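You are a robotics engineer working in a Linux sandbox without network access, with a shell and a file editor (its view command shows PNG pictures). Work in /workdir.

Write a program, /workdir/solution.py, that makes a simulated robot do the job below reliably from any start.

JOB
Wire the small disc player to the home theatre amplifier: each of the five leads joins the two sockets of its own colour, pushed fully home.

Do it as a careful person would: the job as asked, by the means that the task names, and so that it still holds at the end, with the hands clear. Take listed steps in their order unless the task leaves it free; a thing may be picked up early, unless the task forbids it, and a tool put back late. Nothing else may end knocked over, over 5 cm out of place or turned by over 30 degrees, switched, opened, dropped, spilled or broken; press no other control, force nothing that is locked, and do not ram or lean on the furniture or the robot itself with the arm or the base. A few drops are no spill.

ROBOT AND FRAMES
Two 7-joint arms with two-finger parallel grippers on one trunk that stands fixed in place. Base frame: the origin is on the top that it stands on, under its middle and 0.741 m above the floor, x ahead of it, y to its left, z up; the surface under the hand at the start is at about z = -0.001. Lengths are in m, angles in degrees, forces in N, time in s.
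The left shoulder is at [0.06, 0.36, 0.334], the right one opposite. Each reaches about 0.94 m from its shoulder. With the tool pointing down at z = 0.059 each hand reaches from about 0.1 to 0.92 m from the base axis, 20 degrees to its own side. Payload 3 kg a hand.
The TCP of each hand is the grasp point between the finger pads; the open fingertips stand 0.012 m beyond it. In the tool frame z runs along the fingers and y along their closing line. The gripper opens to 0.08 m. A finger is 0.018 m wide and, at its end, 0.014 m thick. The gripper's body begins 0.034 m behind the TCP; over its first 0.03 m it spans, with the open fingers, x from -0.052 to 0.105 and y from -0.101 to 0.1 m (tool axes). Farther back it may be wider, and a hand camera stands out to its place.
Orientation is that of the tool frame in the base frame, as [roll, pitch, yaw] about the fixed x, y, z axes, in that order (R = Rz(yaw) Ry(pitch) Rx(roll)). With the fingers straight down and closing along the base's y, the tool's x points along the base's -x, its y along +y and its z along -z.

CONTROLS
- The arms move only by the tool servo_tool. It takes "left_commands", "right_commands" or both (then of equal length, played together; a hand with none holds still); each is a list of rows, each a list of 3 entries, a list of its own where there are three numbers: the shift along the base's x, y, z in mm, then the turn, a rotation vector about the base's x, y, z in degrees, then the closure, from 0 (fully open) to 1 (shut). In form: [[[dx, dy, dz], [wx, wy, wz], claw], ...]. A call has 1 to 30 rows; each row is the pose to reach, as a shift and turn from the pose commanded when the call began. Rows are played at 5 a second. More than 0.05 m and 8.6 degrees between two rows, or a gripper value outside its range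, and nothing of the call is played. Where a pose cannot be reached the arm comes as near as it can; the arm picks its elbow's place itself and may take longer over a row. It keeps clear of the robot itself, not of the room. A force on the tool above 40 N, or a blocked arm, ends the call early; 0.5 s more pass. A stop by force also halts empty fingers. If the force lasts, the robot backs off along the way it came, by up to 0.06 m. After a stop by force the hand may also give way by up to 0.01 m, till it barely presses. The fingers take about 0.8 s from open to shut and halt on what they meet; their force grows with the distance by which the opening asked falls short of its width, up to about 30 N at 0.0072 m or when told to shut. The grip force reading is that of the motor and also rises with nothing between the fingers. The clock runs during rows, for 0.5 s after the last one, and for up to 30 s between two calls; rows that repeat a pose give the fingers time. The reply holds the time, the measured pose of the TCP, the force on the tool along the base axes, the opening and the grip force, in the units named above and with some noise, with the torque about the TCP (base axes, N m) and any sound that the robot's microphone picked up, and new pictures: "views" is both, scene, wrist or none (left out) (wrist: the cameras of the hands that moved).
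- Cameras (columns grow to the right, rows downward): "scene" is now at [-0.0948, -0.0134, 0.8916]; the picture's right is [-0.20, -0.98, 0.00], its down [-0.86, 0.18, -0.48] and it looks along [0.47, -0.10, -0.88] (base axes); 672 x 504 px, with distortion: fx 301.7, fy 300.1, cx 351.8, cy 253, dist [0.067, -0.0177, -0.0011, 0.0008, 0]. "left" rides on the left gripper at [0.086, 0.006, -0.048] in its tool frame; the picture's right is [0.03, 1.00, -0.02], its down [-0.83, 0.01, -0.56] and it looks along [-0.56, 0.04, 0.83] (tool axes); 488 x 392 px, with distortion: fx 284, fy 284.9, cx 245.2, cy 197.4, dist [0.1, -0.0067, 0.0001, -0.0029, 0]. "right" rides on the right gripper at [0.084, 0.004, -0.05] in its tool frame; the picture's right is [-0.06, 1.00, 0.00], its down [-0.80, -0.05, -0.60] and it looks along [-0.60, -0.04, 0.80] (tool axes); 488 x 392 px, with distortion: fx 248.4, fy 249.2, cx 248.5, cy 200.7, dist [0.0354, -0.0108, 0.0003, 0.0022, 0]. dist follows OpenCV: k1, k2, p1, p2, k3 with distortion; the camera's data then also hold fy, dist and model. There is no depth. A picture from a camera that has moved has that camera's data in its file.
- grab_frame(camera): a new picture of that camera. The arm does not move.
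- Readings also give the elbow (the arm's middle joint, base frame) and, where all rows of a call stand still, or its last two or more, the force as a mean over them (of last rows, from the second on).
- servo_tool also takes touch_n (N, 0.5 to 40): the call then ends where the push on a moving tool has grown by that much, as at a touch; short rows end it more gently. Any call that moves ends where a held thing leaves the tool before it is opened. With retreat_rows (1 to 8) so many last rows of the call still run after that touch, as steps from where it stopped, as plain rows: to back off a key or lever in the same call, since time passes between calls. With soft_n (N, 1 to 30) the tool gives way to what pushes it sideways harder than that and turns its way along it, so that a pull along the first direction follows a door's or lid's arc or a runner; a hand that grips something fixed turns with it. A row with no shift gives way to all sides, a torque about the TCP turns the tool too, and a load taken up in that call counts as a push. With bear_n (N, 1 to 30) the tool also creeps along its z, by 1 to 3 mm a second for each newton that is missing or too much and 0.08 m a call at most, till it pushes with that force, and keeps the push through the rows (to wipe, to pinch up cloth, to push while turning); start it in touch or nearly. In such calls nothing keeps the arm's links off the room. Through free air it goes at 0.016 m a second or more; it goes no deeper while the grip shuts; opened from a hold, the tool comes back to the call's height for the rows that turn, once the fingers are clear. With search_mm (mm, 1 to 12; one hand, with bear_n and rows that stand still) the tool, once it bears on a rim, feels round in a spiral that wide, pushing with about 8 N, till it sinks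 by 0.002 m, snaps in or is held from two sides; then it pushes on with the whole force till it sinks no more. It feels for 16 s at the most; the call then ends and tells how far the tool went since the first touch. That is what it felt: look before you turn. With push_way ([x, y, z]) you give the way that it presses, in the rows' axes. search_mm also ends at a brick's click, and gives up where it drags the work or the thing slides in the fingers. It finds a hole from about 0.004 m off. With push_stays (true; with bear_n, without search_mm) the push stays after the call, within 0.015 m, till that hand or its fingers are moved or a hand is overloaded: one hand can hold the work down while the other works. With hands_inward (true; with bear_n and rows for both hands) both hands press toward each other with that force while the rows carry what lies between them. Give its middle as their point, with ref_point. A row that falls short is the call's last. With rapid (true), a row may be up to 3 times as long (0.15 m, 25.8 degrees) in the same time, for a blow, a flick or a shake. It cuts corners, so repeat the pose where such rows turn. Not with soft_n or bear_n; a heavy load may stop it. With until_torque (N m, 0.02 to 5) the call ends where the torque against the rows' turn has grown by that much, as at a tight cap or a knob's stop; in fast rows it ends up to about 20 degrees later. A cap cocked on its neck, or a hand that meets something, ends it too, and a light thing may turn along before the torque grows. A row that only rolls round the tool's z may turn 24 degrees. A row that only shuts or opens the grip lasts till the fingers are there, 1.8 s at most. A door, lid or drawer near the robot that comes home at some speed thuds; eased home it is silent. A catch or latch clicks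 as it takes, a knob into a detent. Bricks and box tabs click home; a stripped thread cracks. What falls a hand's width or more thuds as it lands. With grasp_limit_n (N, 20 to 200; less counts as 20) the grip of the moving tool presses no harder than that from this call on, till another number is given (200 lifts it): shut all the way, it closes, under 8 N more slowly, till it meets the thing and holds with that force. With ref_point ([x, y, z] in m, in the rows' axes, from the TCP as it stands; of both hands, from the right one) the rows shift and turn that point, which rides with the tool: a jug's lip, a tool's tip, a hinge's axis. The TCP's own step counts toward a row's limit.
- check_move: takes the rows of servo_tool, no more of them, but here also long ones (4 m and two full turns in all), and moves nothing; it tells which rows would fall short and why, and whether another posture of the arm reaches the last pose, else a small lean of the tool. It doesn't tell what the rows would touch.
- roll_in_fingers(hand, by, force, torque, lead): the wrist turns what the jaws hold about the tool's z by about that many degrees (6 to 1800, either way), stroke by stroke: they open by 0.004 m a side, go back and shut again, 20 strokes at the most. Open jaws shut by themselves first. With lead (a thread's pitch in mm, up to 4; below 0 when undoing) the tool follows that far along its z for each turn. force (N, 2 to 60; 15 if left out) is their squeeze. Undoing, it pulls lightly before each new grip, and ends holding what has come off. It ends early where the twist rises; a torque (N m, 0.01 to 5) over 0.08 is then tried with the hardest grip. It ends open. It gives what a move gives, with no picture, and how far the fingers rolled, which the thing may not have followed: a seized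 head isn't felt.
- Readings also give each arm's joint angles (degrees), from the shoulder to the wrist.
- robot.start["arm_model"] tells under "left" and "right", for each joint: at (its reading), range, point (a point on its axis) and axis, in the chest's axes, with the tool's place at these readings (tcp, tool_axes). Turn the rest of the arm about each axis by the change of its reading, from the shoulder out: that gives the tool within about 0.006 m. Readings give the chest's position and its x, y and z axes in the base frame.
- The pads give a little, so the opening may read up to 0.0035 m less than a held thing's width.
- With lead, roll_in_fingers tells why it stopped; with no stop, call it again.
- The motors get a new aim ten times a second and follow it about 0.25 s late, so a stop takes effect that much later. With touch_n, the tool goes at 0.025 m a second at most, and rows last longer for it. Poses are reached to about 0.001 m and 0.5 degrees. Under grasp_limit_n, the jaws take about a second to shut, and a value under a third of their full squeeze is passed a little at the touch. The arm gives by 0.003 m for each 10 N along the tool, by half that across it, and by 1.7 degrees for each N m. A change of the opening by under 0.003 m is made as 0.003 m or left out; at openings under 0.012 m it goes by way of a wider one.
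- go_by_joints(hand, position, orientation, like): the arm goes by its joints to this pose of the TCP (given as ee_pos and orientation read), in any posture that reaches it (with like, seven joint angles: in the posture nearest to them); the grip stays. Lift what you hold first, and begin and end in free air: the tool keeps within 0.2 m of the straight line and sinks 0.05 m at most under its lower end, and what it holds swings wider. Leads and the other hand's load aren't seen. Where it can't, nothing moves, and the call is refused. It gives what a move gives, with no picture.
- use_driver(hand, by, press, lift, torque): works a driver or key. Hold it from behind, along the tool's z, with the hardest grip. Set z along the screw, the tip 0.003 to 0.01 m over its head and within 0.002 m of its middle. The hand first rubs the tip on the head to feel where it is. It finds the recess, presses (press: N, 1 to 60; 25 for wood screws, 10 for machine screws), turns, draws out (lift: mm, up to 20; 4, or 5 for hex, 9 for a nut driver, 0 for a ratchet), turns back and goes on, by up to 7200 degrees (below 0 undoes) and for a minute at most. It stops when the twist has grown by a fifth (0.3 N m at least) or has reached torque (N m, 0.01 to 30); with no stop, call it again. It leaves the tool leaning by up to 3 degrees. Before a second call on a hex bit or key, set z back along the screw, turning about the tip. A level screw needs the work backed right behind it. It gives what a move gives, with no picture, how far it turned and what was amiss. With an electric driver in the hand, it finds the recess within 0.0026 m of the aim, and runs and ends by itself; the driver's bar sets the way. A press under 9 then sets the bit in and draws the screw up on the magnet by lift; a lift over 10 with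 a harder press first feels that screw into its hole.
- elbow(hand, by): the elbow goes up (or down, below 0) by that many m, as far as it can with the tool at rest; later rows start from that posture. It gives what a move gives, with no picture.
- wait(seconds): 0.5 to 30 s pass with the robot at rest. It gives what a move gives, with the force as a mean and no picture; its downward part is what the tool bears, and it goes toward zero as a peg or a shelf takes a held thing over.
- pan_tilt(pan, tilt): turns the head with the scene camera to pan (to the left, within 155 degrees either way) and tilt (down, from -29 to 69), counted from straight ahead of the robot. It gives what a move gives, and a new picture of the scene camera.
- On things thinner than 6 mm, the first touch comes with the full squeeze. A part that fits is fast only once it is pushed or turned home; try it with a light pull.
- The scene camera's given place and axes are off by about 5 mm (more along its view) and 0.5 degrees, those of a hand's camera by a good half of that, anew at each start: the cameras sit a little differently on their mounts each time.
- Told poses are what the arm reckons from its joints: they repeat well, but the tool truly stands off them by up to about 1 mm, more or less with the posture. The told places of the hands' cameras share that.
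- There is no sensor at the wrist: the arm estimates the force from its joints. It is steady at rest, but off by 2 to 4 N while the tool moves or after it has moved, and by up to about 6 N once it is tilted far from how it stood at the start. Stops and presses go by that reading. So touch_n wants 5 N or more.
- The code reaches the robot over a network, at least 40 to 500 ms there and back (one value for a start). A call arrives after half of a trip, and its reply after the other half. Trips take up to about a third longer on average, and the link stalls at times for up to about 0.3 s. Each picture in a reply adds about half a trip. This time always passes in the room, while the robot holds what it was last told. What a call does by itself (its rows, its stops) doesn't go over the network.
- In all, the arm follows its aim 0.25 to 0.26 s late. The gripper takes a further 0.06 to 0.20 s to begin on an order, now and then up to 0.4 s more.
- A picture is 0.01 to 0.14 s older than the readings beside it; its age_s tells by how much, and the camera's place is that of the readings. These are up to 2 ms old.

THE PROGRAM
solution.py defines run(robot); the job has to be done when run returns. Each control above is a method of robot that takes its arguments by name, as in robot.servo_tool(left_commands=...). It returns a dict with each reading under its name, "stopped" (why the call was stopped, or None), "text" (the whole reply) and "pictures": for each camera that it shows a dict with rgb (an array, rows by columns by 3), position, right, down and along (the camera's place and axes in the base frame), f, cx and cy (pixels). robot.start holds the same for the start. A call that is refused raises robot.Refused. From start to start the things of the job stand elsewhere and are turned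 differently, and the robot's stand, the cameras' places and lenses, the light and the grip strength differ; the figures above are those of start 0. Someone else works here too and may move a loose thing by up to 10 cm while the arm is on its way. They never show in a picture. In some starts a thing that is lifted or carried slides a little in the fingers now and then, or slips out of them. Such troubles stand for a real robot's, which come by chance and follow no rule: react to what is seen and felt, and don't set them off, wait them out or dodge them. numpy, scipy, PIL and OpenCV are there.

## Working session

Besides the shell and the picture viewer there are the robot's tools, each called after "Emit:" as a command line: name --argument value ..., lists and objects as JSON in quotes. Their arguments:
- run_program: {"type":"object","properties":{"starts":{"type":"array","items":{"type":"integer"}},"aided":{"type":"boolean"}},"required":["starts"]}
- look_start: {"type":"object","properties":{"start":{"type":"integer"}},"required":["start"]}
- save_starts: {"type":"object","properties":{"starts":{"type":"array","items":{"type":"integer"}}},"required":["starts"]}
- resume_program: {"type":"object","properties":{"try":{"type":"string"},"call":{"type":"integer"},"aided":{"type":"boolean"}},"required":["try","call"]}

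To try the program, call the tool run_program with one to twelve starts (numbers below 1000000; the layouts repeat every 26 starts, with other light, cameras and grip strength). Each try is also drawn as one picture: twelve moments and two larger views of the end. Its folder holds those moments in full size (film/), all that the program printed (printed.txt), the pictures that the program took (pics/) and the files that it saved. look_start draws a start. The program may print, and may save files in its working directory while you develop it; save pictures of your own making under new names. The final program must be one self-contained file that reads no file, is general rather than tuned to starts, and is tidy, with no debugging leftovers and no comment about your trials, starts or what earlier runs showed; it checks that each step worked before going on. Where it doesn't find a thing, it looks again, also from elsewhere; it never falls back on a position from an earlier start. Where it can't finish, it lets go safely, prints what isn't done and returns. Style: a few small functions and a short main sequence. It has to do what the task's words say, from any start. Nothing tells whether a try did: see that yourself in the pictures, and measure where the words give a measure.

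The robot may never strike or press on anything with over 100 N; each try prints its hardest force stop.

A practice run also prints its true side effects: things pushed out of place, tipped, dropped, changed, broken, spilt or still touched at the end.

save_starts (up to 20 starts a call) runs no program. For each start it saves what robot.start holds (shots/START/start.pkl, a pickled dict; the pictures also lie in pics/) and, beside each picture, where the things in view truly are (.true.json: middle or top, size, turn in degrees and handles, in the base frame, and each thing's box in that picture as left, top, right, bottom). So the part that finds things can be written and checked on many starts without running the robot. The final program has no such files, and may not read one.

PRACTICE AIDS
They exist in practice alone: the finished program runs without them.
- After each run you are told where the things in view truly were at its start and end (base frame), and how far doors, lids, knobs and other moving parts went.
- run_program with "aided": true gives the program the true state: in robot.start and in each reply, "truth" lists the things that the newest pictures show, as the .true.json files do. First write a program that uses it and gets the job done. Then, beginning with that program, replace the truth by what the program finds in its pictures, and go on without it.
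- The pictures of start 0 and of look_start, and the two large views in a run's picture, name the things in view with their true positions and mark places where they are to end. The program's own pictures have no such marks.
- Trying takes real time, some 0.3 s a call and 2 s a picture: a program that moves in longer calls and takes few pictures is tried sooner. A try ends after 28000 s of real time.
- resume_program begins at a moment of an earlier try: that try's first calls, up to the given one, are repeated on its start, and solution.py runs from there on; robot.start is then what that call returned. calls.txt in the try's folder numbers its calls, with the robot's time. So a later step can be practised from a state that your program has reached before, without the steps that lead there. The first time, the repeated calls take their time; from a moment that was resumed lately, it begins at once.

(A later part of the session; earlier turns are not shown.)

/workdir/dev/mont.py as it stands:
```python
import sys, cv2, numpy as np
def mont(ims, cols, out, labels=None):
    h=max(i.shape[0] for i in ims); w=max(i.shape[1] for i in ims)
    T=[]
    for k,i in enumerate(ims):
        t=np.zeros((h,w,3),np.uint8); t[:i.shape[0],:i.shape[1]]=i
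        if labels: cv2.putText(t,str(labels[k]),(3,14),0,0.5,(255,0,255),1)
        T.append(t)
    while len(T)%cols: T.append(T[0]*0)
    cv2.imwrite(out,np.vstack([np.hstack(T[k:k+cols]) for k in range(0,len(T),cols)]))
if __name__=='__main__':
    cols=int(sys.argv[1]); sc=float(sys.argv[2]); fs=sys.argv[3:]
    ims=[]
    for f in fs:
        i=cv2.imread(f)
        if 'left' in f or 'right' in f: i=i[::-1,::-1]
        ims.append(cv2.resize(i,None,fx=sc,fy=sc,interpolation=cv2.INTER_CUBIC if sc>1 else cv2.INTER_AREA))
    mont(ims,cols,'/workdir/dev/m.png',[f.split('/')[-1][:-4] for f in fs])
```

```bash
cd /workdir/dev; ls; ls src; cat build.sh; cat src/a_head.py
```

```text
base.py
build.sh
cam.py
dbg.py
dbg2.py
lg.sh
m.png
m0.png
m1.png
m2.png
mont.py
pv.py
rl.py
sol.py
src
sv.py
t1.py
t2.py
t3.py
t4.py
t5.py
t6.py
t7.py
t8.py
t9.py
x1.py
x2.py
x3.py
x4.py
a_head.py
b_panel.py
c_arm.py
d_plugs.py
e_bench.py
g_handle.py
#!/bin/bash
# build.sh [extra files appended for experiments]
cd /workdir/dev; cat src/*.py > sol.py; cat sol.py "$@" > ../solution.py; python3 -m py_compile ../solution.py; rm -rf ../__pycache__
"""Wire the disc player to the amplifier: five leads, each between the two sockets of its colour.

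Both boxes are eased back against the rail behind them, so that they bear the push. Then, plug by
plug: look over the bench, move aside any plug that the next lead would cover, pick a plug up,
measure it and its socket in one picture, push it home and check that it sits flush.

Lengths are in m, angles in degrees, forces in N. A heading is a direction on the bench.
"""
import itertools
from dataclasses import dataclass, field

import cv2
import numpy as np
from scipy import ndimage
from scipy.optimize import linear_sum_assignment
from scipy.spatial import cKDTree
from scipy.spatial.transform import Rotation

COLOURS = ("red", "green", "blue", "yellow", "white")
TYPICAL_TINT = np.array([1.0, 0.55, 0.5, 1.1, 0.6])
UP = np.array([0.0, 0.0, 1.0])

# A plug, along its axis from the middle of its coloured body.
BODY_HALF, BODY_RADIUS = 0.013, 0.0058
BOOT_END, BOOT_RADIUS = -0.022, 0.0034
PIN_END = 0.026
CABLE_RADIUS, CABLE_LENGTH = 0.0018, 0.42
AXIS_HEIGHT = 0.0053

# A box, roughly; the spacing and height of its sockets are measured.
SOCKET_PITCH, SOCKET_HEIGHT, DISC_PER_PITCH = 0.039, 0.040, 0.277
BOX_HALF_WIDTH, BOX_DEPTH, BOX_HEIGHT = 0.135, 0.19, 0.10

# The robot. Leaning ahead keeps the hand's body off the boxes and its camera off the bench.
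SHOULDER, WRIST_MIDDLE, WIDE_OPEN = np.array([0.06, 0.36, 0.334]), -45.0, 0.08
LEAN, TRAVEL_HEIGHT = 14.0, 0.135


class Setback(Exception):
    """A step did not work out; the hand is made free and the bench is looked at anew."""


# ---------------------------------------------------------------- geometry

def along(heading):
    angle = np.radians(heading)
    return np.stack([np.cos(angle), np.sin(angle), np.zeros_like(angle)], axis=-1)


def leftward(heading):
    return along(heading + 90.0)


def heading_of(vector):
    return np.degrees(np.arctan2(vector[..., 1], vector[..., 0]))


def wrapped(angle):
    return (angle + 180.0) % 360.0 - 180.0


def length(vector):
    return np.linalg.norm(vector, axis=-1)


def lattice(*axes):
    """All combinations of the given values, one per row."""
    return np.array(list(itertools.product(*axes)), dtype=float)


def placed(points, origin, heading):
    """Points given as (ahead, left, up) from one or many places and headings, in the base frame."""
    heading = np.asarray(heading, dtype=float)[..., None]
    return (np.asarray(origin)[..., None, :] + points[..., :1] * along(heading)
            + points[..., 1:2] * leftward(heading) + points[..., 2:] * UP)


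def tool_rotation(heading, lean):
    """Fingers down, leaning ahead by `lean`, with the hand's camera behind them."""
    return Rotation.from_euler("yz", [180.0 - lean, heading], degrees=True)


def climb(score, guesses, steps, halvings=5):
    """The parameters with the highest score near the best of the guesses, and that score."""
    guesses = np.atleast_2d(guesses)
    best = guesses[np.argmax(score(guesses))]
    moves = lattice(*[(0, -step, step) if step else (0,) for step in steps])
    for _ in range(12 * halvings):
        scores = score(best + moves)
        best = best + moves[np.argmax(scores)]
        if np.argmax(scores) == 0:
            moves, halvings = moves / 2, halvings - 1
            if halvings == 0:
                break
    return best, float(scores.max())


# ---------------------------------------------------------------- pictures

class View:
    """A picture and the place it was taken from."""

    def __init__(self, picture, correction=0.0):
        self.origin = np.asarray(picture["position"]) + correction
        self.axes = np.array([picture["right"], picture["down"], picture["along"]]).T
        self.focal = picture["f"], picture.get("fy", picture["f"])
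        self.centre = picture["cx"], picture["cy"]
        self.distortion = picture.get("dist", np.zeros(5))
        self.rgb = cv2.GaussianBlur(np.asarray(picture["rgb"], dtype=np.float32), (0, 0), 0.6)

    def pixels(self, points):
        local = ((points - self.origin) @ self.axes).astype(np.float32)
        depth = np.maximum(local[..., 2], 1e-3)
        x, y = np.clip(local[..., 0] / depth, -1.6, 1.6), np.clip(local[..., 1] / depth, -1.3, 1.3)
        k1, k2, p1, p2, k3 = map(float, self.distortion)
        r2 = x * x + y * y
        gain = 1 + r2 * (k1 + r2 * (k2 + r2 * k3))
        column = self.focal[0] * (x * gain + 2 * p1 * x * y + p2 * (r2 + 2 * x * x)) + self.centre[0]
        row = self.focal[1] * (y * gain + 2 * p2 * x * y + p1 * (r2 + 2 * y * y)) + self.centre[1]
        return column, row

    def colour(self, points):
        """The colour seen toward each point; not a number where it is out of the picture."""
        column, row = (np.float32(part).reshape(-1, points.shape[-2]) for part in self.pixels(points))
        seen = cv2.remap(self.rgb, column, row, cv2.INTER_LINEAR, borderValue=(np.nan,) * 3)
        return seen.reshape(points.shape)

    def brightness(self, points):
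        return self.colour(points).max(axis=-1)

    def blank(self, corners):
        """Strike out the part of the picture that a convex body covers."""
        outline = cv2.convexHull(np.stack(self.pixels(corners), axis=-1).astype(np.int32))
        cv2.fillConvexPoly(self.rgb, outline, (np.nan,) * 3)


def tints(rgb):
    """How red, green, blue, yellow and white each colour is, on a logarithmic scale."""
    r, g, b = np.moveaxis(np.log(rgb + 10.0), -1, 0)
    return np.stack([r - np.maximum(g, b), g - np.maximum(r, b), b - np.maximum(r, g),
                     np.minimum(r, g) - b, np.minimum(np.minimum(r, g), b)], axis=-1)


def contrast(bright, dark):
    """A score for each stretch of an edge, in which no single strong stretch prevails."""
    step = np.nan_to_num(bright - dark) / 40.0
    return np.sign(step) * np.log1p(np.abs(step))


def camera_offset(view, arm):
    """How far the camera sits from its told place (tool axes), by the black pads on the white fingers."""
    position, rotation, half = arm.position, arm.rotation, arm.gap / 2
    side = [(0.009, half + 0.0100, z, 0, 1, 0) for z in np.linspace(-0.005, 0.009, 10)]
    top = [(x, half + 0.0088, -0.0055, 0, 0, -1) for x in np.linspace(-0.005, 0.008, 10)]
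    outline = np.array(side + top)
    outline = np.vstack([outline, outline * (1, -1, 1, 1, -1, 1)])
    edge, outward = position + rotation.apply(outline[:, :3]), rotation.apply(outline[:, 3:])

    def score(offsets, reach):
        points = edge - rotation.apply(offsets)[:, None]
        return contrast(view.brightness(points + reach * outward),
                        view.brightness(points - reach * outward)).mean(axis=1)

    span = np.linspace(-0.0075, 0.0075, 11)
    offset, _ = climb(lambda o: score(o, 0.0015), lattice(span, span, span), [0.001] * 3, 2)
    return climb(lambda o: score(o, 0.0004), offset + lattice(*[span / 5] * 3), [0.0003] * 3, 4)[0]
```

```bash
cd /workdir/dev; cat src/b_panel.py src/c_arm.py
```

```text
# ---------------------------------------------------------------- socket panels

@dataclass
class Panel:
    """The row of five sockets on a box: its middle socket and the heading into the box."""
    middle: np.ndarray
    heading: float
    pitch: float = SOCKET_PITCH
    colours: tuple = ()
    filled: set = field(default_factory=set)

    def socket(self, colour):
        return self.middle + leftward(self.heading) * self.pitch * (2 - self.colours.index(colour))


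def spot_panels(view):
    """The rows of five coloured spots on black in a view from afar, the left one first."""
    cell = 0.003
    x, y = np.meshgrid(np.arange(0.1, 0.9, cell), np.arange(-0.7, 0.7, cell))
    ground = np.stack([x, y, np.full_like(x, SOCKET_HEIGHT - 0.004)], axis=-1)
    level = np.log(np.nan_to_num(view.brightness(ground), nan=255.0) + 10)
    spots = level - ndimage.grey_opening(level, size=13)
    peaks = (spots == ndimage.maximum_filter(spots, size=7)) & (spots > 0.2)
    candidates = ground[peaks][np.argsort(-spots[peaks])[:150]]
    row = lattice([0], np.linspace(2.5, -2.5, 11), [0])

    def score(poses):
        rgb = view.colour(placed(row * poses[:, 4, None, None], poses[:, :3], poses[:, 3]))
        light, tint = np.log(rgb.max(axis=-1) + 10), tints(rgb[:, 1::2])[..., :4]
        rise = light[:, 1::2] - np.maximum(light[:, :-1:2], light[:, 2::2])
        variety = np.minimum(tint.max(axis=1) - np.median(tint, axis=1), 0.5).mean(axis=1)
        return np.nan_to_num(np.minimum(rise, 0.6).mean(axis=1) + rise.min(axis=1) / 2 + variety)

    headings = np.arange(-75.0, 76.0, 3.0)
    poses = np.array([(*point, heading, SOCKET_PITCH) for point in candidates for heading in headings])
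    panels = []
    while len(poses) and len(panels) < 2:
        pose, quality = climb(score, poses, [0.002, 0.002, 0, 1.5, 0.001], 3)
        if quality < 0.6:
            break
        panels.append(Panel(pose[:3], pose[3]))
        poses = poses[length(poses[:, :3] - pose[:3]) > 0.2]
    return sorted(panels, key=lambda panel: -panel.middle @ leftward(panels[0].heading))


def disc_scores(views, poses, reach):
    """For each pose (middle, heading, pitch), how well the rim of each of the five discs shows."""
    angles = np.radians(np.arange(0, 360, 20))
    rim = np.tile(np.stack([0 * angles, np.cos(angles), np.sin(angles)], axis=-1), (5, 1))
    centres = np.repeat(lattice([0], np.arange(2, -3, -1), [0]), len(angles), axis=0)
    edge = (centres + DISC_PER_PITCH * rim) * poses[:, 4, None, None]
    inner, outer = (placed(edge + side * reach * rim, poses[:, :3], poses[:, 3]) for side in (-1, 1))
    scores = np.mean([contrast(view.brightness(inner), view.brightness(outer)) for view in views], axis=0)
    return scores.reshape(len(poses), 5, -1).mean(axis=2)


def fit_panel(panel, views, doubt, least=3):
    """Move a panel to where it shows in near views, within `doubt` of where it was thought to be."""
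    span = np.arange(-doubt, doubt + 1e-6, 0.004)
    shifts = lattice(span, span, [0], np.linspace(-200, 200, 5) * doubt, [0])
    pose = np.array([*panel.middle, panel.heading, panel.pitch]) + shifts
    for reach, halvings in ((0.004, 1), (0.0015, 2), (0.0006, 4)):
        steps = np.array([1, 1, 1, 700, 0.2 * (len(views) > 1)]) * reach / 2
        pose, _ = climb(lambda poses: disc_scores(views, poses, reach).mean(axis=1), pose, steps, halvings)
    if np.sort(disc_scores(views[:1], pose[None], 0.0015)[0])[-least] < 0.25:
        raise Setback("a row of sockets does not show where it should")
    panel.middle, panel.heading, panel.pitch = pose[:3], pose[3], pose[4]


def socket_colours(panel, views):
    """The colours of the sockets from left to right."""
    ring = lattice([0], [-0.005, 0.005], [-0.005, 0.005])
    centres = placed(lattice([0], np.arange(2, -3, -1) * panel.pitch, [0]), panel.middle, panel.heading)
    tint = tints(np.nanmedian([view.colour(placed(ring, centres, panel.heading)) for view in views], axis=(0, 2)))
    return tuple(COLOURS[k] for k in linear_sum_assignment(np.nan_to_num(tint), maximize=True)[1])


# ---------------------------------------------------------------- arms

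class Arm:
    """One arm and its newest readings. Poses are a position, a heading and a lean."""

    def __init__(self, robot, side):
        self.robot, self.side, self.sign = robot, side, 1 if side == "left" else -1
        self.shoulder = SHOULDER * (1, self.sign, 1)
        self.opening, self.parked = WIDE_OPEN, False
        self.read(robot.start)
        self.camera_offset = camera_offset(View(robot.start["pictures"][side]), self)

    def read(self, reply):
        self.position, self.force, self.elbow, self.gap = (
            np.array(reply[f"{self.side}_{name}"]) for name in ("ee_pos", "wrist_force", "elbow", "finger_gap"))
        self.rotation = Rotation.from_euler("xyz", reply[f"{self.side}_orientation"], degrees=True)
        _, across, fingers = self.rotation.as_matrix().T
        self.heading = self.unwound(self.position, heading_of(across) - 90.0)
        self.lean = np.degrees(np.arctan2(fingers @ along(self.heading), -fingers[2]))
        return reply

    def wrist_turn(self, position, heading):
        """Roughly the angle of the last joint, within half a turn of the middle of its range."""
        turn = self.sign * (heading - heading_of(position - self.shoulder))
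        return wrapped(turn - WRIST_MIDDLE) + WRIST_MIDDLE

    def unwound(self, position, heading):
        return heading_of(position - self.shoulder) + self.sign * self.wrist_turn(position, heading)

    def strain(self, position, heading):
        """How awkward a pose near the bench is for this arm; above 1 it is out of reach."""
        radius = length((position - 0.05 * along(heading) - self.shoulder)[..., :2])
        return np.maximum(np.abs(radius - 0.53) / 0.24, np.abs(self.wrist_turn(position, heading) - WRIST_MIDDLE) / 155)

    def move(self, position=None, heading=None, lean=None, opening=None, step=0.04, hold=0, **guards):
        """Go straight to a pose; what is left out stays as it is. Gives the last reply."""
        self.opening, self.parked = self.opening if opening is None else opening, False
        turning = heading is not None
        goal = np.array([*(self.position if position is None else position), self.heading, self.lean])
        if turning:
            goal[3:] = self.unwound(goal[:3], heading), lean
        while True:
            here = np.array([*self.position, self.heading, self.lean])
            count = int(np.ceil(max(length((goal - here)[:3]) / step, length((goal - here)[3:]) / 7.0, 0.5)))
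            rows = [[(1000 * (pose[:3] - self.position)).tolist(),
                     (turning * (tool_rotation(*pose[3:]) * self.rotation.inv()).as_rotvec(degrees=True)).tolist(),
                     1 - self.opening / WIDE_OPEN] for pose in np.linspace(here, goal, count + 1)[1:25]]
            commands = {f"{self.side}_commands": rows + rows[-1:] * hold}
            reply = self.read(self.robot.servo_tool(**commands, **guards))
            if reply["stopped"] or count == len(rows):
                return reply

    def reach(self, position, heading, lean, **options):
        """A move through free air, which has to arrive."""
        if self.move(position, heading, lean, **options)["stopped"] or length(position - self.position) > 0.012:
            raise Setback(f"the {self.side} hand did not get where it was sent")
        if abs((self.elbow - self.shoulder) @ leftward(heading_of(position - self.shoulder))) > 0.07:
            self.read(self.robot.elbow(hand=self.side, by=0.2))

    def press(self, direction, distance, force, step=0.001):
        """Creep on till something pushes back with that force. Gives the replies."""
        start, replies = self.position, []
        for _ in range(8):
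            left, spare = distance - (self.position - start) @ direction, force + min(self.force @ direction, 0.0)
            if replies and (replies[-1]["stopped"] or left < 0.002 or spare < 4):
                break
            goal = self.position + min(left, 23.5 * step) * direction
            replies.append(self.move(goal, step=step, touch_n=max(spare, 5.0)))
        return replies

    def swing(self, position, heading, lean):
        """A long way through free air, ending with the elbow up."""
        like = [-self.sign * heading_of(position - self.shoulder), 0, 0, 130, 0, 50, self.wrist_turn(position, heading)]
        orientation = tool_rotation(heading, lean).as_euler("xyz", degrees=True)
        self.parked = False
        try:
            reply = self.robot.go_by_joints(hand=self.side, position=position.tolist(),
                                            orientation=orientation.tolist(), like=np.array(like).tolist())
        except self.robot.Refused:
            return self.reach(position, heading, lean)
        if self.read(reply)["stopped"]:
            raise Setback(f"the {self.side} arm was stopped on its way")

    def park(self, toward):
        """Hold the hand level: above the other arm's wrist, below any shelf."""
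        bearing = heading_of(toward - self.shoulder)
        if not self.parked:
            self.swing(self.shoulder + 0.53 * along(bearing) + 0.25 * UP, bearing, 75.0)
        self.parked = True

    def look(self):
        self.move()
        picture = self.robot.grab_frame(camera=self.side)["pictures"][self.side]
        return View(picture, self.rotation.apply(self.camera_offset))

    def look_past_fingers(self):
        view = self.look()
        finger = lattice([-0.013, 0.013], [self.gap / 2 - 0.002, self.gap / 2 + 0.019], [-0.034, 0.014])
        finger[2::4, 1] += 0.015
        for side in (-1, 1):
            view.blank(self.position + self.rotation.apply(finger * (1, side, 1)))
        return view
```

```bash
cd /workdir/dev; cat src/d_plugs.py src/e_bench.py src/g_handle.py; cat x4.py dbg.py dbg2.py
```

```text
# ---------------------------------------------------------------- loose plugs

@dataclass
class Plug:
    colour: str
    middle: np.ndarray
    heading: float
    quality: float = 0.0


class Chart:
    """A view redrawn from straight above, as how far each lead's colour stands out from the bench."""

    def __init__(self, view, centre, half_size, cell=0.001):
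        self.view, self.corner, self.cell = view, centre - (half_size, half_size, 0), cell
        steps = np.arange(0, 2 * half_size, cell)
        self.ground = self.corner + np.stack(np.meshgrid(steps, steps, [0.0], indexing="ij"), axis=-1)[:, :, 0]
        rgb = view.colour(self.ground)
        self.seen = ~np.isnan(rgb[..., 0])
        coarse = rgb[::5, ::5]
        coarse = coarse[tuple(ndimage.distance_transform_edt(~self.seen[::5, ::5], return_indices=True)[1])]
        bench = cv2.resize(ndimage.median_filter(coarse, size=(11, 11, 1)), rgb.shape[:2])
        gain = np.log(rgb.max(axis=-1) + 10) - np.log(bench.max(axis=-1) + 10)
        tint = tints(rgb)
        excess = np.minimum(tint, tint - tints(bench))
        excess[..., 4] -= np.maximum(tint[..., :4].max(axis=-1) - 0.2, 0)
        self.layers = np.nan_to_num(np.dstack([excess / TYPICAL_TINT, -gain / 0.7])).astype(np.float32)

    def at(self, layer, points):
        cells = np.moveaxis((points - self.corner)[..., :2] / self.cell, -1, 0)
        return ndimage.map_coordinates(layer, cells, order=1)

    def plug_scores(self, colour, poses):
        """How like a plug each pose (x, y, heading) looks: a coloured body, a black boot, then the cable."""
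        tint, dark = self.layers[..., COLOURS.index(colour)], self.layers[..., 5]

        def mean(layer, ahead, aside):
            points = placed(lattice(ahead, aside, [0]) / 1000, poses * (1, 1, 0), poses[:, 2])
            return np.tanh(np.maximum(self.at(layer, points), 0)).mean(axis=1)

        body = np.minimum(mean(tint, [2, 5, 8, 11.5], [-4, -2, 2, 4]), mean(tint, [-2, -5, -8, -11.5], [-4, -2, 2, 4]))
        around = mean(tint, [-11, -6, 0, 6, 11], [-7.5, 7.5]) + mean(tint, [-18, -15, 15, 18], [-4, 4])
        boot, cable = mean(dark, [-20.5, -18, -15.5], [-1.2, 1.2]), mean(tint, [-26, -29, -32], [0])
        return body - around / 2 + (np.minimum(boot, body) + np.minimum(cable, body)) / 2

    def plugs(self, colour):
        """The few most plug-like things of this colour."""
        thick = ndimage.uniform_filter(np.minimum(self.layers[..., COLOURS.index(colour)], 1), 11)[::3, ::3]
        places = self.ground[::3, ::3][thick > 0.25][np.argsort(-thick[thick > 0.25])[:500]]
        guesses = (places[:, None] * (1, 1, 0) + lattice([0], [0], np.arange(0, 360, 12))).reshape(-1, 3)
        scores, found = self.plug_scores(colour, guesses), []
        while len(found) < 4 and np.any(scores > 0.45):
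            best = guesses[np.argmax(scores)]
            pose, quality = climb(lambda poses: self.plug_scores(colour, poses), best, [0.001, 0.001, 3], 3)
            found.append(Plug(colour, np.array([*pose[:2], self.corner[2]]), wrapped(pose[2]), quality))
            scores[length((guesses - best)[:, :2]) < 0.009] = 0
        return found


def distinct(plugs, count):
    """The best few of these sightings that are convincing and not of the same plug."""
    kept = []
    for plug in sorted(plugs, key=lambda plug: -plug.quality):
        if plug.quality > 0.75 and not any(
                abs((plug.middle - other.middle) @ leftward(other.heading)) < 0.009
                and length(plug.middle - other.middle) < 0.02 for other in kept):
            kept.append(plug)
    return kept[:count]


# ---------------------------------------------------------------- the boxes

class Bench:
    """The two arms, and what is known of the two boxes and the top they stand on."""

    def __init__(self, robot):
        self.robot = robot
        self.arms = [Arm(robot, "left"), Arm(robot, "right")]
        self.panels, self.top = [], 0.0

    @property
    def heading(self):
        return np.mean([panel.heading for panel in self.panels])

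    def point(self, ahead, left, up):
        """A place counted from the top, midway between the two rows of sockets."""
        middle = np.mean([panel.middle for panel in self.panels], axis=0) * (1, 1, 0)
        return middle + ahead * along(self.heading) + left * leftward(self.heading) + (self.top + up) * UP

    def above(self, point, height):
        return np.array([point[0], point[1], self.top + height])

    def open_panels(self, colour):
        return [panel for panel in self.panels if colour not in panel.filled]

    def take_arm(self, arm):
        for other in self.arms:
            if other is not arm:
                other.park(self.point(0, 0.2 * other.sign, 0))
        return arm


def find_boxes(bench):
    """Spot both rows of sockets with the head camera, turning the head if they do not show."""
    bench.panels = spot_panels(View(bench.robot.start["pictures"]["scene"]))
    for pan, tilt in ((0, 60), (-25, 55), (25, 55), (0, 45)):
        if len(bench.panels) == 2:
            return
        for arm in bench.arms:
            arm.reach(arm.position + 0.05 * UP, arm.heading, arm.lean)
        bench.panels = spot_panels(View(bench.robot.pan_tilt(pan=pan, tilt=tilt)["pictures"]["scene"]))
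    if len(bench.panels) < 2:
        raise Setback("the two rows of sockets were not found")


def measure_boxes(bench):
    """Look at each row of sockets from two sides: its place, its spacing and its colours."""
    arm = bench.take_arm(min(bench.arms, key=lambda arm: max(
        arm.strain(panel.middle - 0.085 * along(panel.heading), panel.heading) for panel in bench.panels)))
    for panel in bench.panels:
        views = []
        for side in (0.035, -0.035):
            place = panel.middle - 0.085 * along(panel.heading) + side * leftward(panel.heading)
            arm.swing(bench.above(place, TRAVEL_HEIGHT), panel.heading, LEAN)
            views.append(arm.look())
        fit_panel(panel, views, 0.055)
        panel.colours = socket_colours(panel, views)
    bench.top = np.mean([panel.middle[2] for panel in bench.panels]) - SOCKET_HEIGHT


def raise_hands(bench):
    """Each hand goes to look down on its own half of the bench."""
    for arm in sorted(bench.arms, key=lambda arm: arm.parked):
        arm.swing(bench.point(-0.11, 0.16 * arm.sign, 0.26), bench.heading, -25.0)


def chart_of(bench, arm, centre, half_size):
    """What this hand's camera sees of the top, without the fingers, the boxes and the plugs in them."""
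    view = arm.look_past_fingers()
    for panel in bench.panels:
        view.blank(placed(lattice([0, BOX_DEPTH], [-BOX_HALF_WIDTH, BOX_HALF_WIDTH], [-SOCKET_HEIGHT, 0.03]),
                          panel.middle, panel.heading))
        for colour in panel.filled:
            view.blank(placed(lattice([-0.028, 0], *[[-0.008, 0.008]] * 2), panel.socket(colour), panel.heading))
    return Chart(view, bench.above(centre, AXIS_HEIGHT), half_size)


def survey(bench):
    raise_hands(bench)
    charts = [chart_of(bench, arm, bench.point(-0.17, 0.16 * arm.sign, 0), 0.3) for arm in bench.arms]
    return [plug for colour in COLOURS for plug in distinct(
        [plug for chart in charts for plug in chart.plugs(colour)], len(bench.open_panels(colour)))]


# ---------------------------------------------------------------- handling a plug

GRIP_BACK = 0.0055


def tip_drop(lean):
    """How far the fingertips reach below the grasp point."""
    return 0.012 * np.cos(np.radians(lean)) + 0.009 * np.sin(np.radians(lean))


def pick_up(bench, arm, plug):
    """Gives where the plug's middle lies from the grasp point (ahead, up)."""
    arm.move(opening=0.022)
    spot = plug.middle - GRIP_BACK * along(plug.heading)
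    arm.swing(bench.above(spot, TRAVEL_HEIGHT), plug.heading, LEAN)
    seen = [p for p in distinct(chart_of(bench, arm, plug.middle, 0.06).plugs(plug.colour), 2) if length(p.middle - plug.middle) < 0.008]
    print('  ', plug, seen)
    if not seen:
        raise Setback("the plug has moved")
    plug = seen[0]
    spot = plug.middle - GRIP_BACK * along(plug.heading)
    arm.reach(bench.above(spot, tip_drop(LEAN) + 0.03), plug.heading, LEAN)
    arm.look()
    arm.reach(bench.above(spot, tip_drop(LEAN) + 0.016), plug.heading, LEAN)
    arm.press(-UP, 0.023, 6.0)
    top = arm.position[2] - tip_drop(LEAN)
    print('   top by touch', top, bench.top)
    arm.move(arm.position + 0.0005 * UP)
    arm.move(opening=0.0)
    arm.look()
    if not 0.008 < arm.gap < 0.0115:
        raise Setback("no plug in the fingers")
    hold = (plug.middle - arm.position) @ along(arm.heading), top + AXIS_HEIGHT - arm.position[2]
    arm.reach(bench.above(spot, 0.095), plug.heading, LEAN, step=0.02)
    return hold


def plug_in(bench, arm, hold, panel, colour):
    def place(short, up=0.0):
        return panel.socket(colour) - (hold[0] + BODY_HALF + short) * along(panel.heading) + (up - hold[1]) * UP

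    def short():
        return (place(0) - arm.position) @ along(panel.heading)

    arm.reach(place(0.065, 0.047), panel.heading, LEAN, step=0.02)
    views = [arm.look()]
    fit_panel(panel, views, 0.016)
    arm.reach(place(0.024, 0.012), panel.heading, LEAN, step=0.02)
    fit_panel(panel, views + [arm.look()], 0.004)
    arm.reach(place(0.019), panel.heading, LEAN, hold=1)
    arm.reach(place(0.0165), panel.heading, LEAN, hold=1)
    print('   aim error', (arm.position - place(0.0165)) * 1000)
    for force in (12, 28):
        arm.press(along(panel.heading), short() + 0.016, force)
        fit_panel(panel, [arm.look()], 0.016, 1)
        print('   short', short() * 1000, 'off', (arm.position - place(0)) @ leftward(panel.heading) * 1000, (arm.position - place(0))[2] * 1000)
    panel.filled.add(colour)
    arm.move(opening=0.02)
    arm.reach(place(0.005, 0.03), panel.heading, LEAN, step=0.02)
    arm.reach(place(0.03, 0.085), panel.heading, LEAN, opening=WIDE_OPEN)
    fit_panel(panel, [arm.look()], 0.008)


def run(robot):
    bench=Bench(robot)
    find_boxes(bench); raise_hands(bench); measure_boxes(bench)
    for colour,side,k in (('yellow',-1,1),('yellow',1,0),('white',1,0),('white',1,1),('red',1,0),('red',1,1),('green',-1,0),('green',1,1),('blue',1,0),('blue',1,1)):
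        plugs=[p for p in survey(bench) if p.colour==colour]
        if not plugs: print('none',colour); continue
        plug=max(plugs,key=lambda p:side*p.middle@leftward(bench.heading)); panel=bench.panels[k]
        arm=bench.take_arm(min(bench.arms,key=lambda a:max(a.strain(plug.middle,plug.heading),a.strain(panel.socket(colour)-0.05*along(panel.heading),panel.heading))))
        print('  ====',colour,k,arm.side)
        try: plug_in(bench,arm,pick_up(bench,arm,plug),panel,colour)
        except Setback as e:
            print(colour,k,e); arm.move(opening=0.022); arm.move(bench.above(arm.position,TRAVEL_HEIGHT)); arm.move(opening=0.08)
    survey(bench)


# ======== development only
import pickle as _pk, zlib as _z, time as _t, traceback as _tb
np.set_printoptions(precision=4, suppress=True, linewidth=200)
_LOG=[]
class _Spy:
    def __init__(s, robot):
        s._r=robot; s.Refused=robot.Refused; s.start=robot.start; s._note('start',{},robot.start)
    def _note(s,name,kw,r):
        d=dict(r)
        d['pictures']={c:{**{k:v for k,v in p.items() if k!='rgb'},'crc':_z.crc32(np.ascontiguousarray(p['rgb']).tobytes())} for c,p in (r.get('pictures') or {}).items()}
        st=[f.name for f in _tb.extract_stack()[:-2] if 'solution' in f.filename]
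        _LOG.append((name,kw,d,st))
        h=kw.get('hand') or kw.get('camera') or ('left' if 'left_commands' in kw else 'right')
        if name!='grab_frame' and h+'_ee_pos' in r:
            print(f"#{len(_LOG)-1} {'/'.join(x for x in st if x not in('run','_run','move'))[-48:]} {name[:5]} {h[0]} t{r['t']} p{r[h+'_ee_pos']} o{r[h+'_orientation']} F{r[h+'_wrist_force']} g{r[h+'_finger_gap']} {r.get('heard') or ''} {(r.get('stopped') or '')[:150]}")
        else: print(f"#{len(_LOG)-1} {name} {h}")
    def __getattr__(s,name):
        f=getattr(s._r,name)
        def g(**kw):
            try: r=f(**kw)
            except s.Refused as e:
                _LOG.append((name,kw,str(e),[])); print('REFUSED',name,str(e)[:300]); raise
            s._note(name,kw,r); return r
        return g
_run=run
def run(robot):
    import sys
    out=sys.stdout; sys.stdout=open('log.txt','w',buffering=1)
    try: _run(_Spy(robot))
    finally:
        _pk.dump(_LOG,open('log.pkl','wb')); sys.stdout.close(); sys.stdout=out
        print(''.join(l for l in open('log.txt') if l[0] not in '# ')[-1500:])
_fp=fit_panel
def fit_panel(panel,views,*a):
    try: _fp(panel,views,*a)
    finally: print('   FIT',panel.middle,'%.2f %.5f'%(panel.heading,panel.pitch),np.round(disc_scores(views[-1:],np.array([[*panel.middle,panel.heading,panel.pitch]]),0.0015)[0],2))
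```

```bash
cd /workdir/dev; cat pv.py sv.py rl.py lg.sh; ls ../runs | tail -30
```

```text
import sys,rl,cv2,numpy as np
from mont import mont
# pv.py cols scale crop(x0,x1,y0,y1 or -) run:k,k,k ...
cols,sc,crop=int(sys.argv[1]),float(sys.argv[2]),sys.argv[3]
ims=[];lab=[]
for a in sys.argv[4:]:
    run,ks=a.split(':'); L=rl.load(run)
    for k in ks.split(','):
        for c,p in L[int(k)][2]['pictures'].items():
            i=p['rgb'][:,:,::-1] if c=='scene' else p['rgb'][::-1,::-1,::-1]
            if crop!='-': x0,x1,y0,y1=map(int,crop.split(',')); i=i[y0:y1,x0:x1]
            ims.append(cv2.resize(np.ascontiguousarray(i),None,fx=sc,fy=sc,interpolation=cv2.INTER_CUBIC if sc>1 else cv2.INTER_AREA)); lab.append(k)
mont(ims,cols,'m.png',lab)
import sys,rl,cv2,numpy as np
from sol import *
from mont import mont
# sv.py run [scale] : merged top-down of every survey
L=rl.load(sys.argv[1]); rob=rl.Fake(L); arms={h:Arm(rob,h) for h in('left','right')}
cell=float(sys.argv[2])/1000 if len(sys.argv)>2 else 0.0019
V=[];ims=[];lab=[]
for k,(n,kw,r,st) in enumerate(L):
    if isinstance(r,str): continue
    if 'left_ee_pos' in r: last=r
    if n=='grab_frame' and 'survey' in st:
        h=kw['camera']; a=arms[h]; a.read(last); V.append(View(r['pictures'][h],a.rotation.apply(a.camera_offset)))
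        if len(V)==2:
            c=(V[0].origin+V[1].origin)/2*(1,1,0); A=np.arange(0.22,-0.2,-cell); B=np.arange(0.38,-0.38,-cell)
            g=placed(lattice(A,B,[0]),c,a.heading).reshape(len(A),len(B),3)
            i=[np.nan_to_num(v.colour(g)) for v in V]; i[0][:,len(B)//2:]=i[1][:,len(B)//2:]
            ims.append(i[0].astype(np.uint8)[:,:,::-1]); lab.append(k); V=[]
if len(sys.argv)>3: sl=slice(*[int(x) if x else None for x in sys.argv[3].split(':')]); ims=ims[sl]; lab=lab[sl]
mont(ims,max(1,min(len(ims),1600//ims[0].shape[1])),'m.png',lab)
import pickle,glob,zlib,cv2,numpy as np
def load(run):
    run=run if '/' in run else '/workdir/runs/'+run
    L=pickle.load(open(run+'/log.pkl','rb')); M={}
    for f in glob.glob(run+'/pics/*.png'):
        i=np.ascontiguousarray(cv2.imread(f)[:,:,::-1]); M[zlib.crc32(i.tobytes())]=(i,f)
    for n,kw,r,st in L:
        if isinstance(r,dict):
            for c,p in r['pictures'].items(): p['rgb'],p['file']=M[p['crc']]
    return L
class Fake:
    """replays a logged try"""
    class Refused(Exception): pass
    def __init__(s,L): s.L=L; s.start=L[0][2]; s.k=0
    def __getattr__(s,name):
        def g(**kw):
            s.k+=1
            if s.k>=len(s.L) or s.L[s.k][0]!=name: raise SystemExit(f'replay diverged at {s.k} {name}')
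            r=s.L[s.k][2]
            if isinstance(r,str): raise s.Refused(r)
            return r
        return g
#!/bin/bash
# lg.sh run pattern
grep -E "${2:-.}" /workdir/runs/$1/log.txt | sed 's/the force on the tool//; s/changed by as much.*/TOUCH/; s/ o\[[^]]*\]//; s/np.float64//g; s/np.float32//g; s/ servo//; s/stopped in row/row/; s/(\(left\|right\) hand): //' | cut -c1-${3:-150}
003_start0
004_start0
005_start0
007_start11
007_start16
008_start11
008_start16
009_start11
009_start16
010_start1
010_start16
010_start3
011_start1
012_start1
012_start16
012_start3
013_start16
014_start11
014_start16
014_start2
014_start9
015_start16
016_start1
016_start25
```

```bash
cd /workdir/dev; python3 pv.py 4 1.6 124,364,60,300 016_start1:76,80,83,88,91,96,116,123 016_start25:35,42,50,55
```

```text
(no output)
```

View /workdir/dev/m.png

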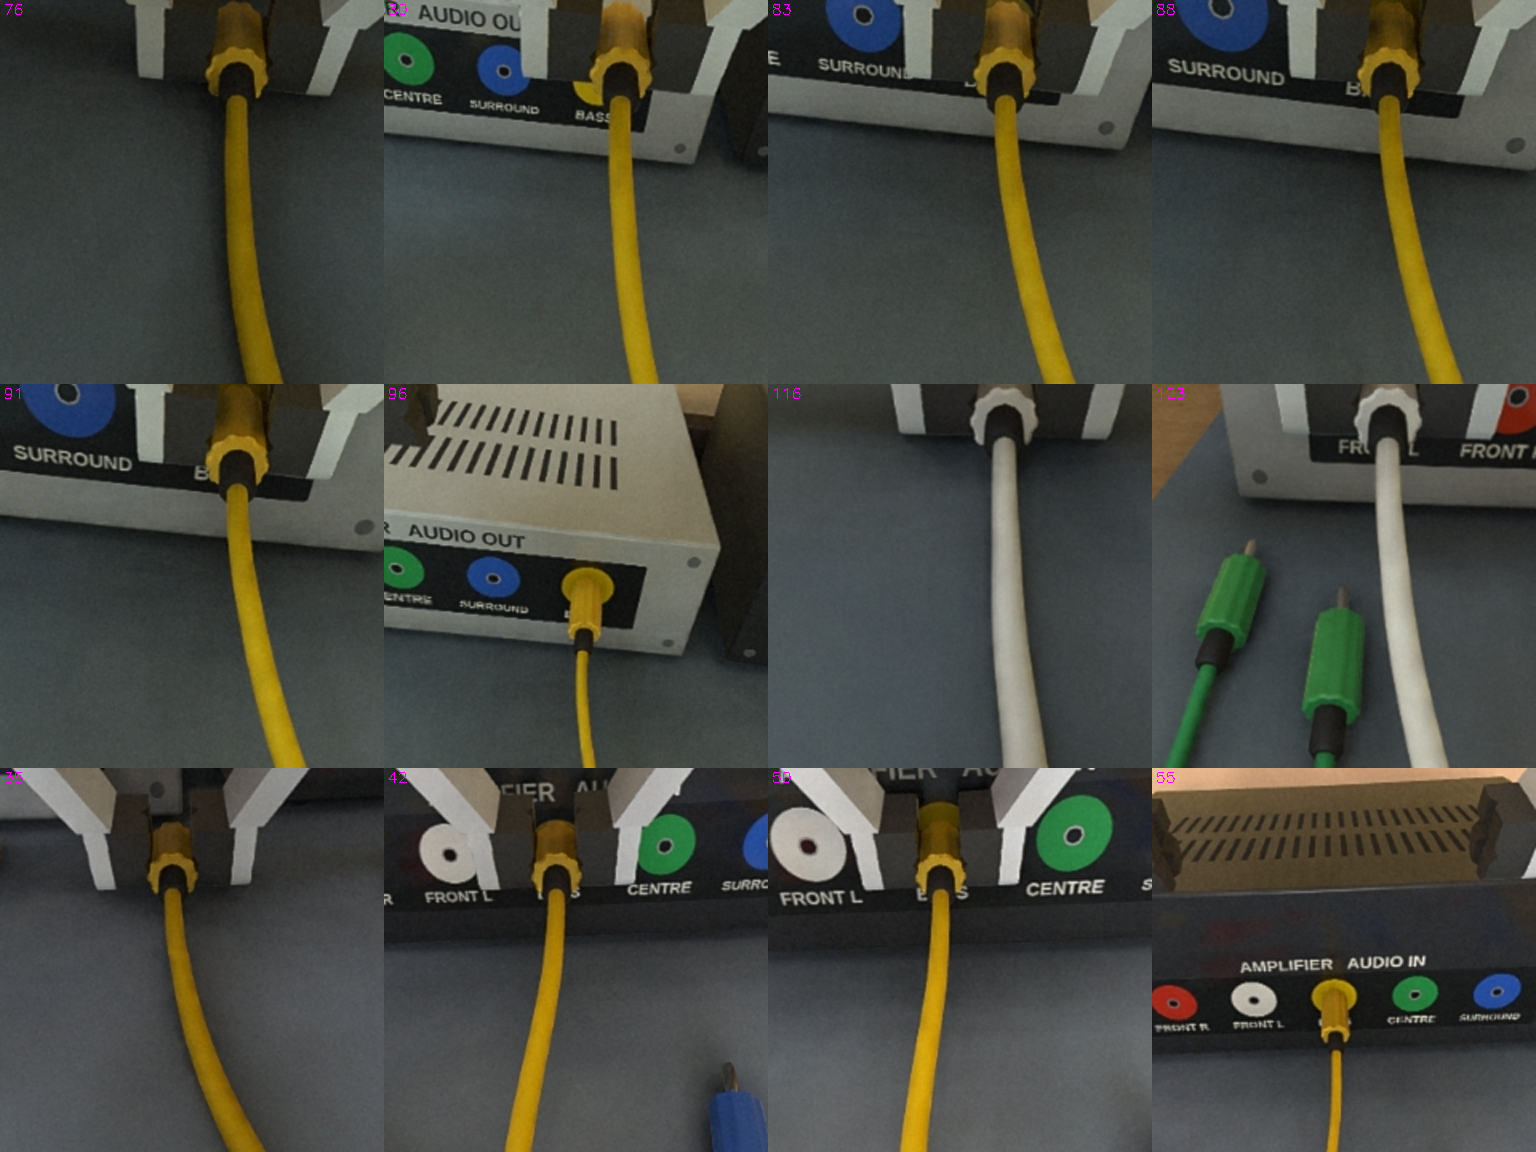

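```bash
cd /workdir/dev; python3 sv.py 016_start1 1.9
```

```text
(no output)
```

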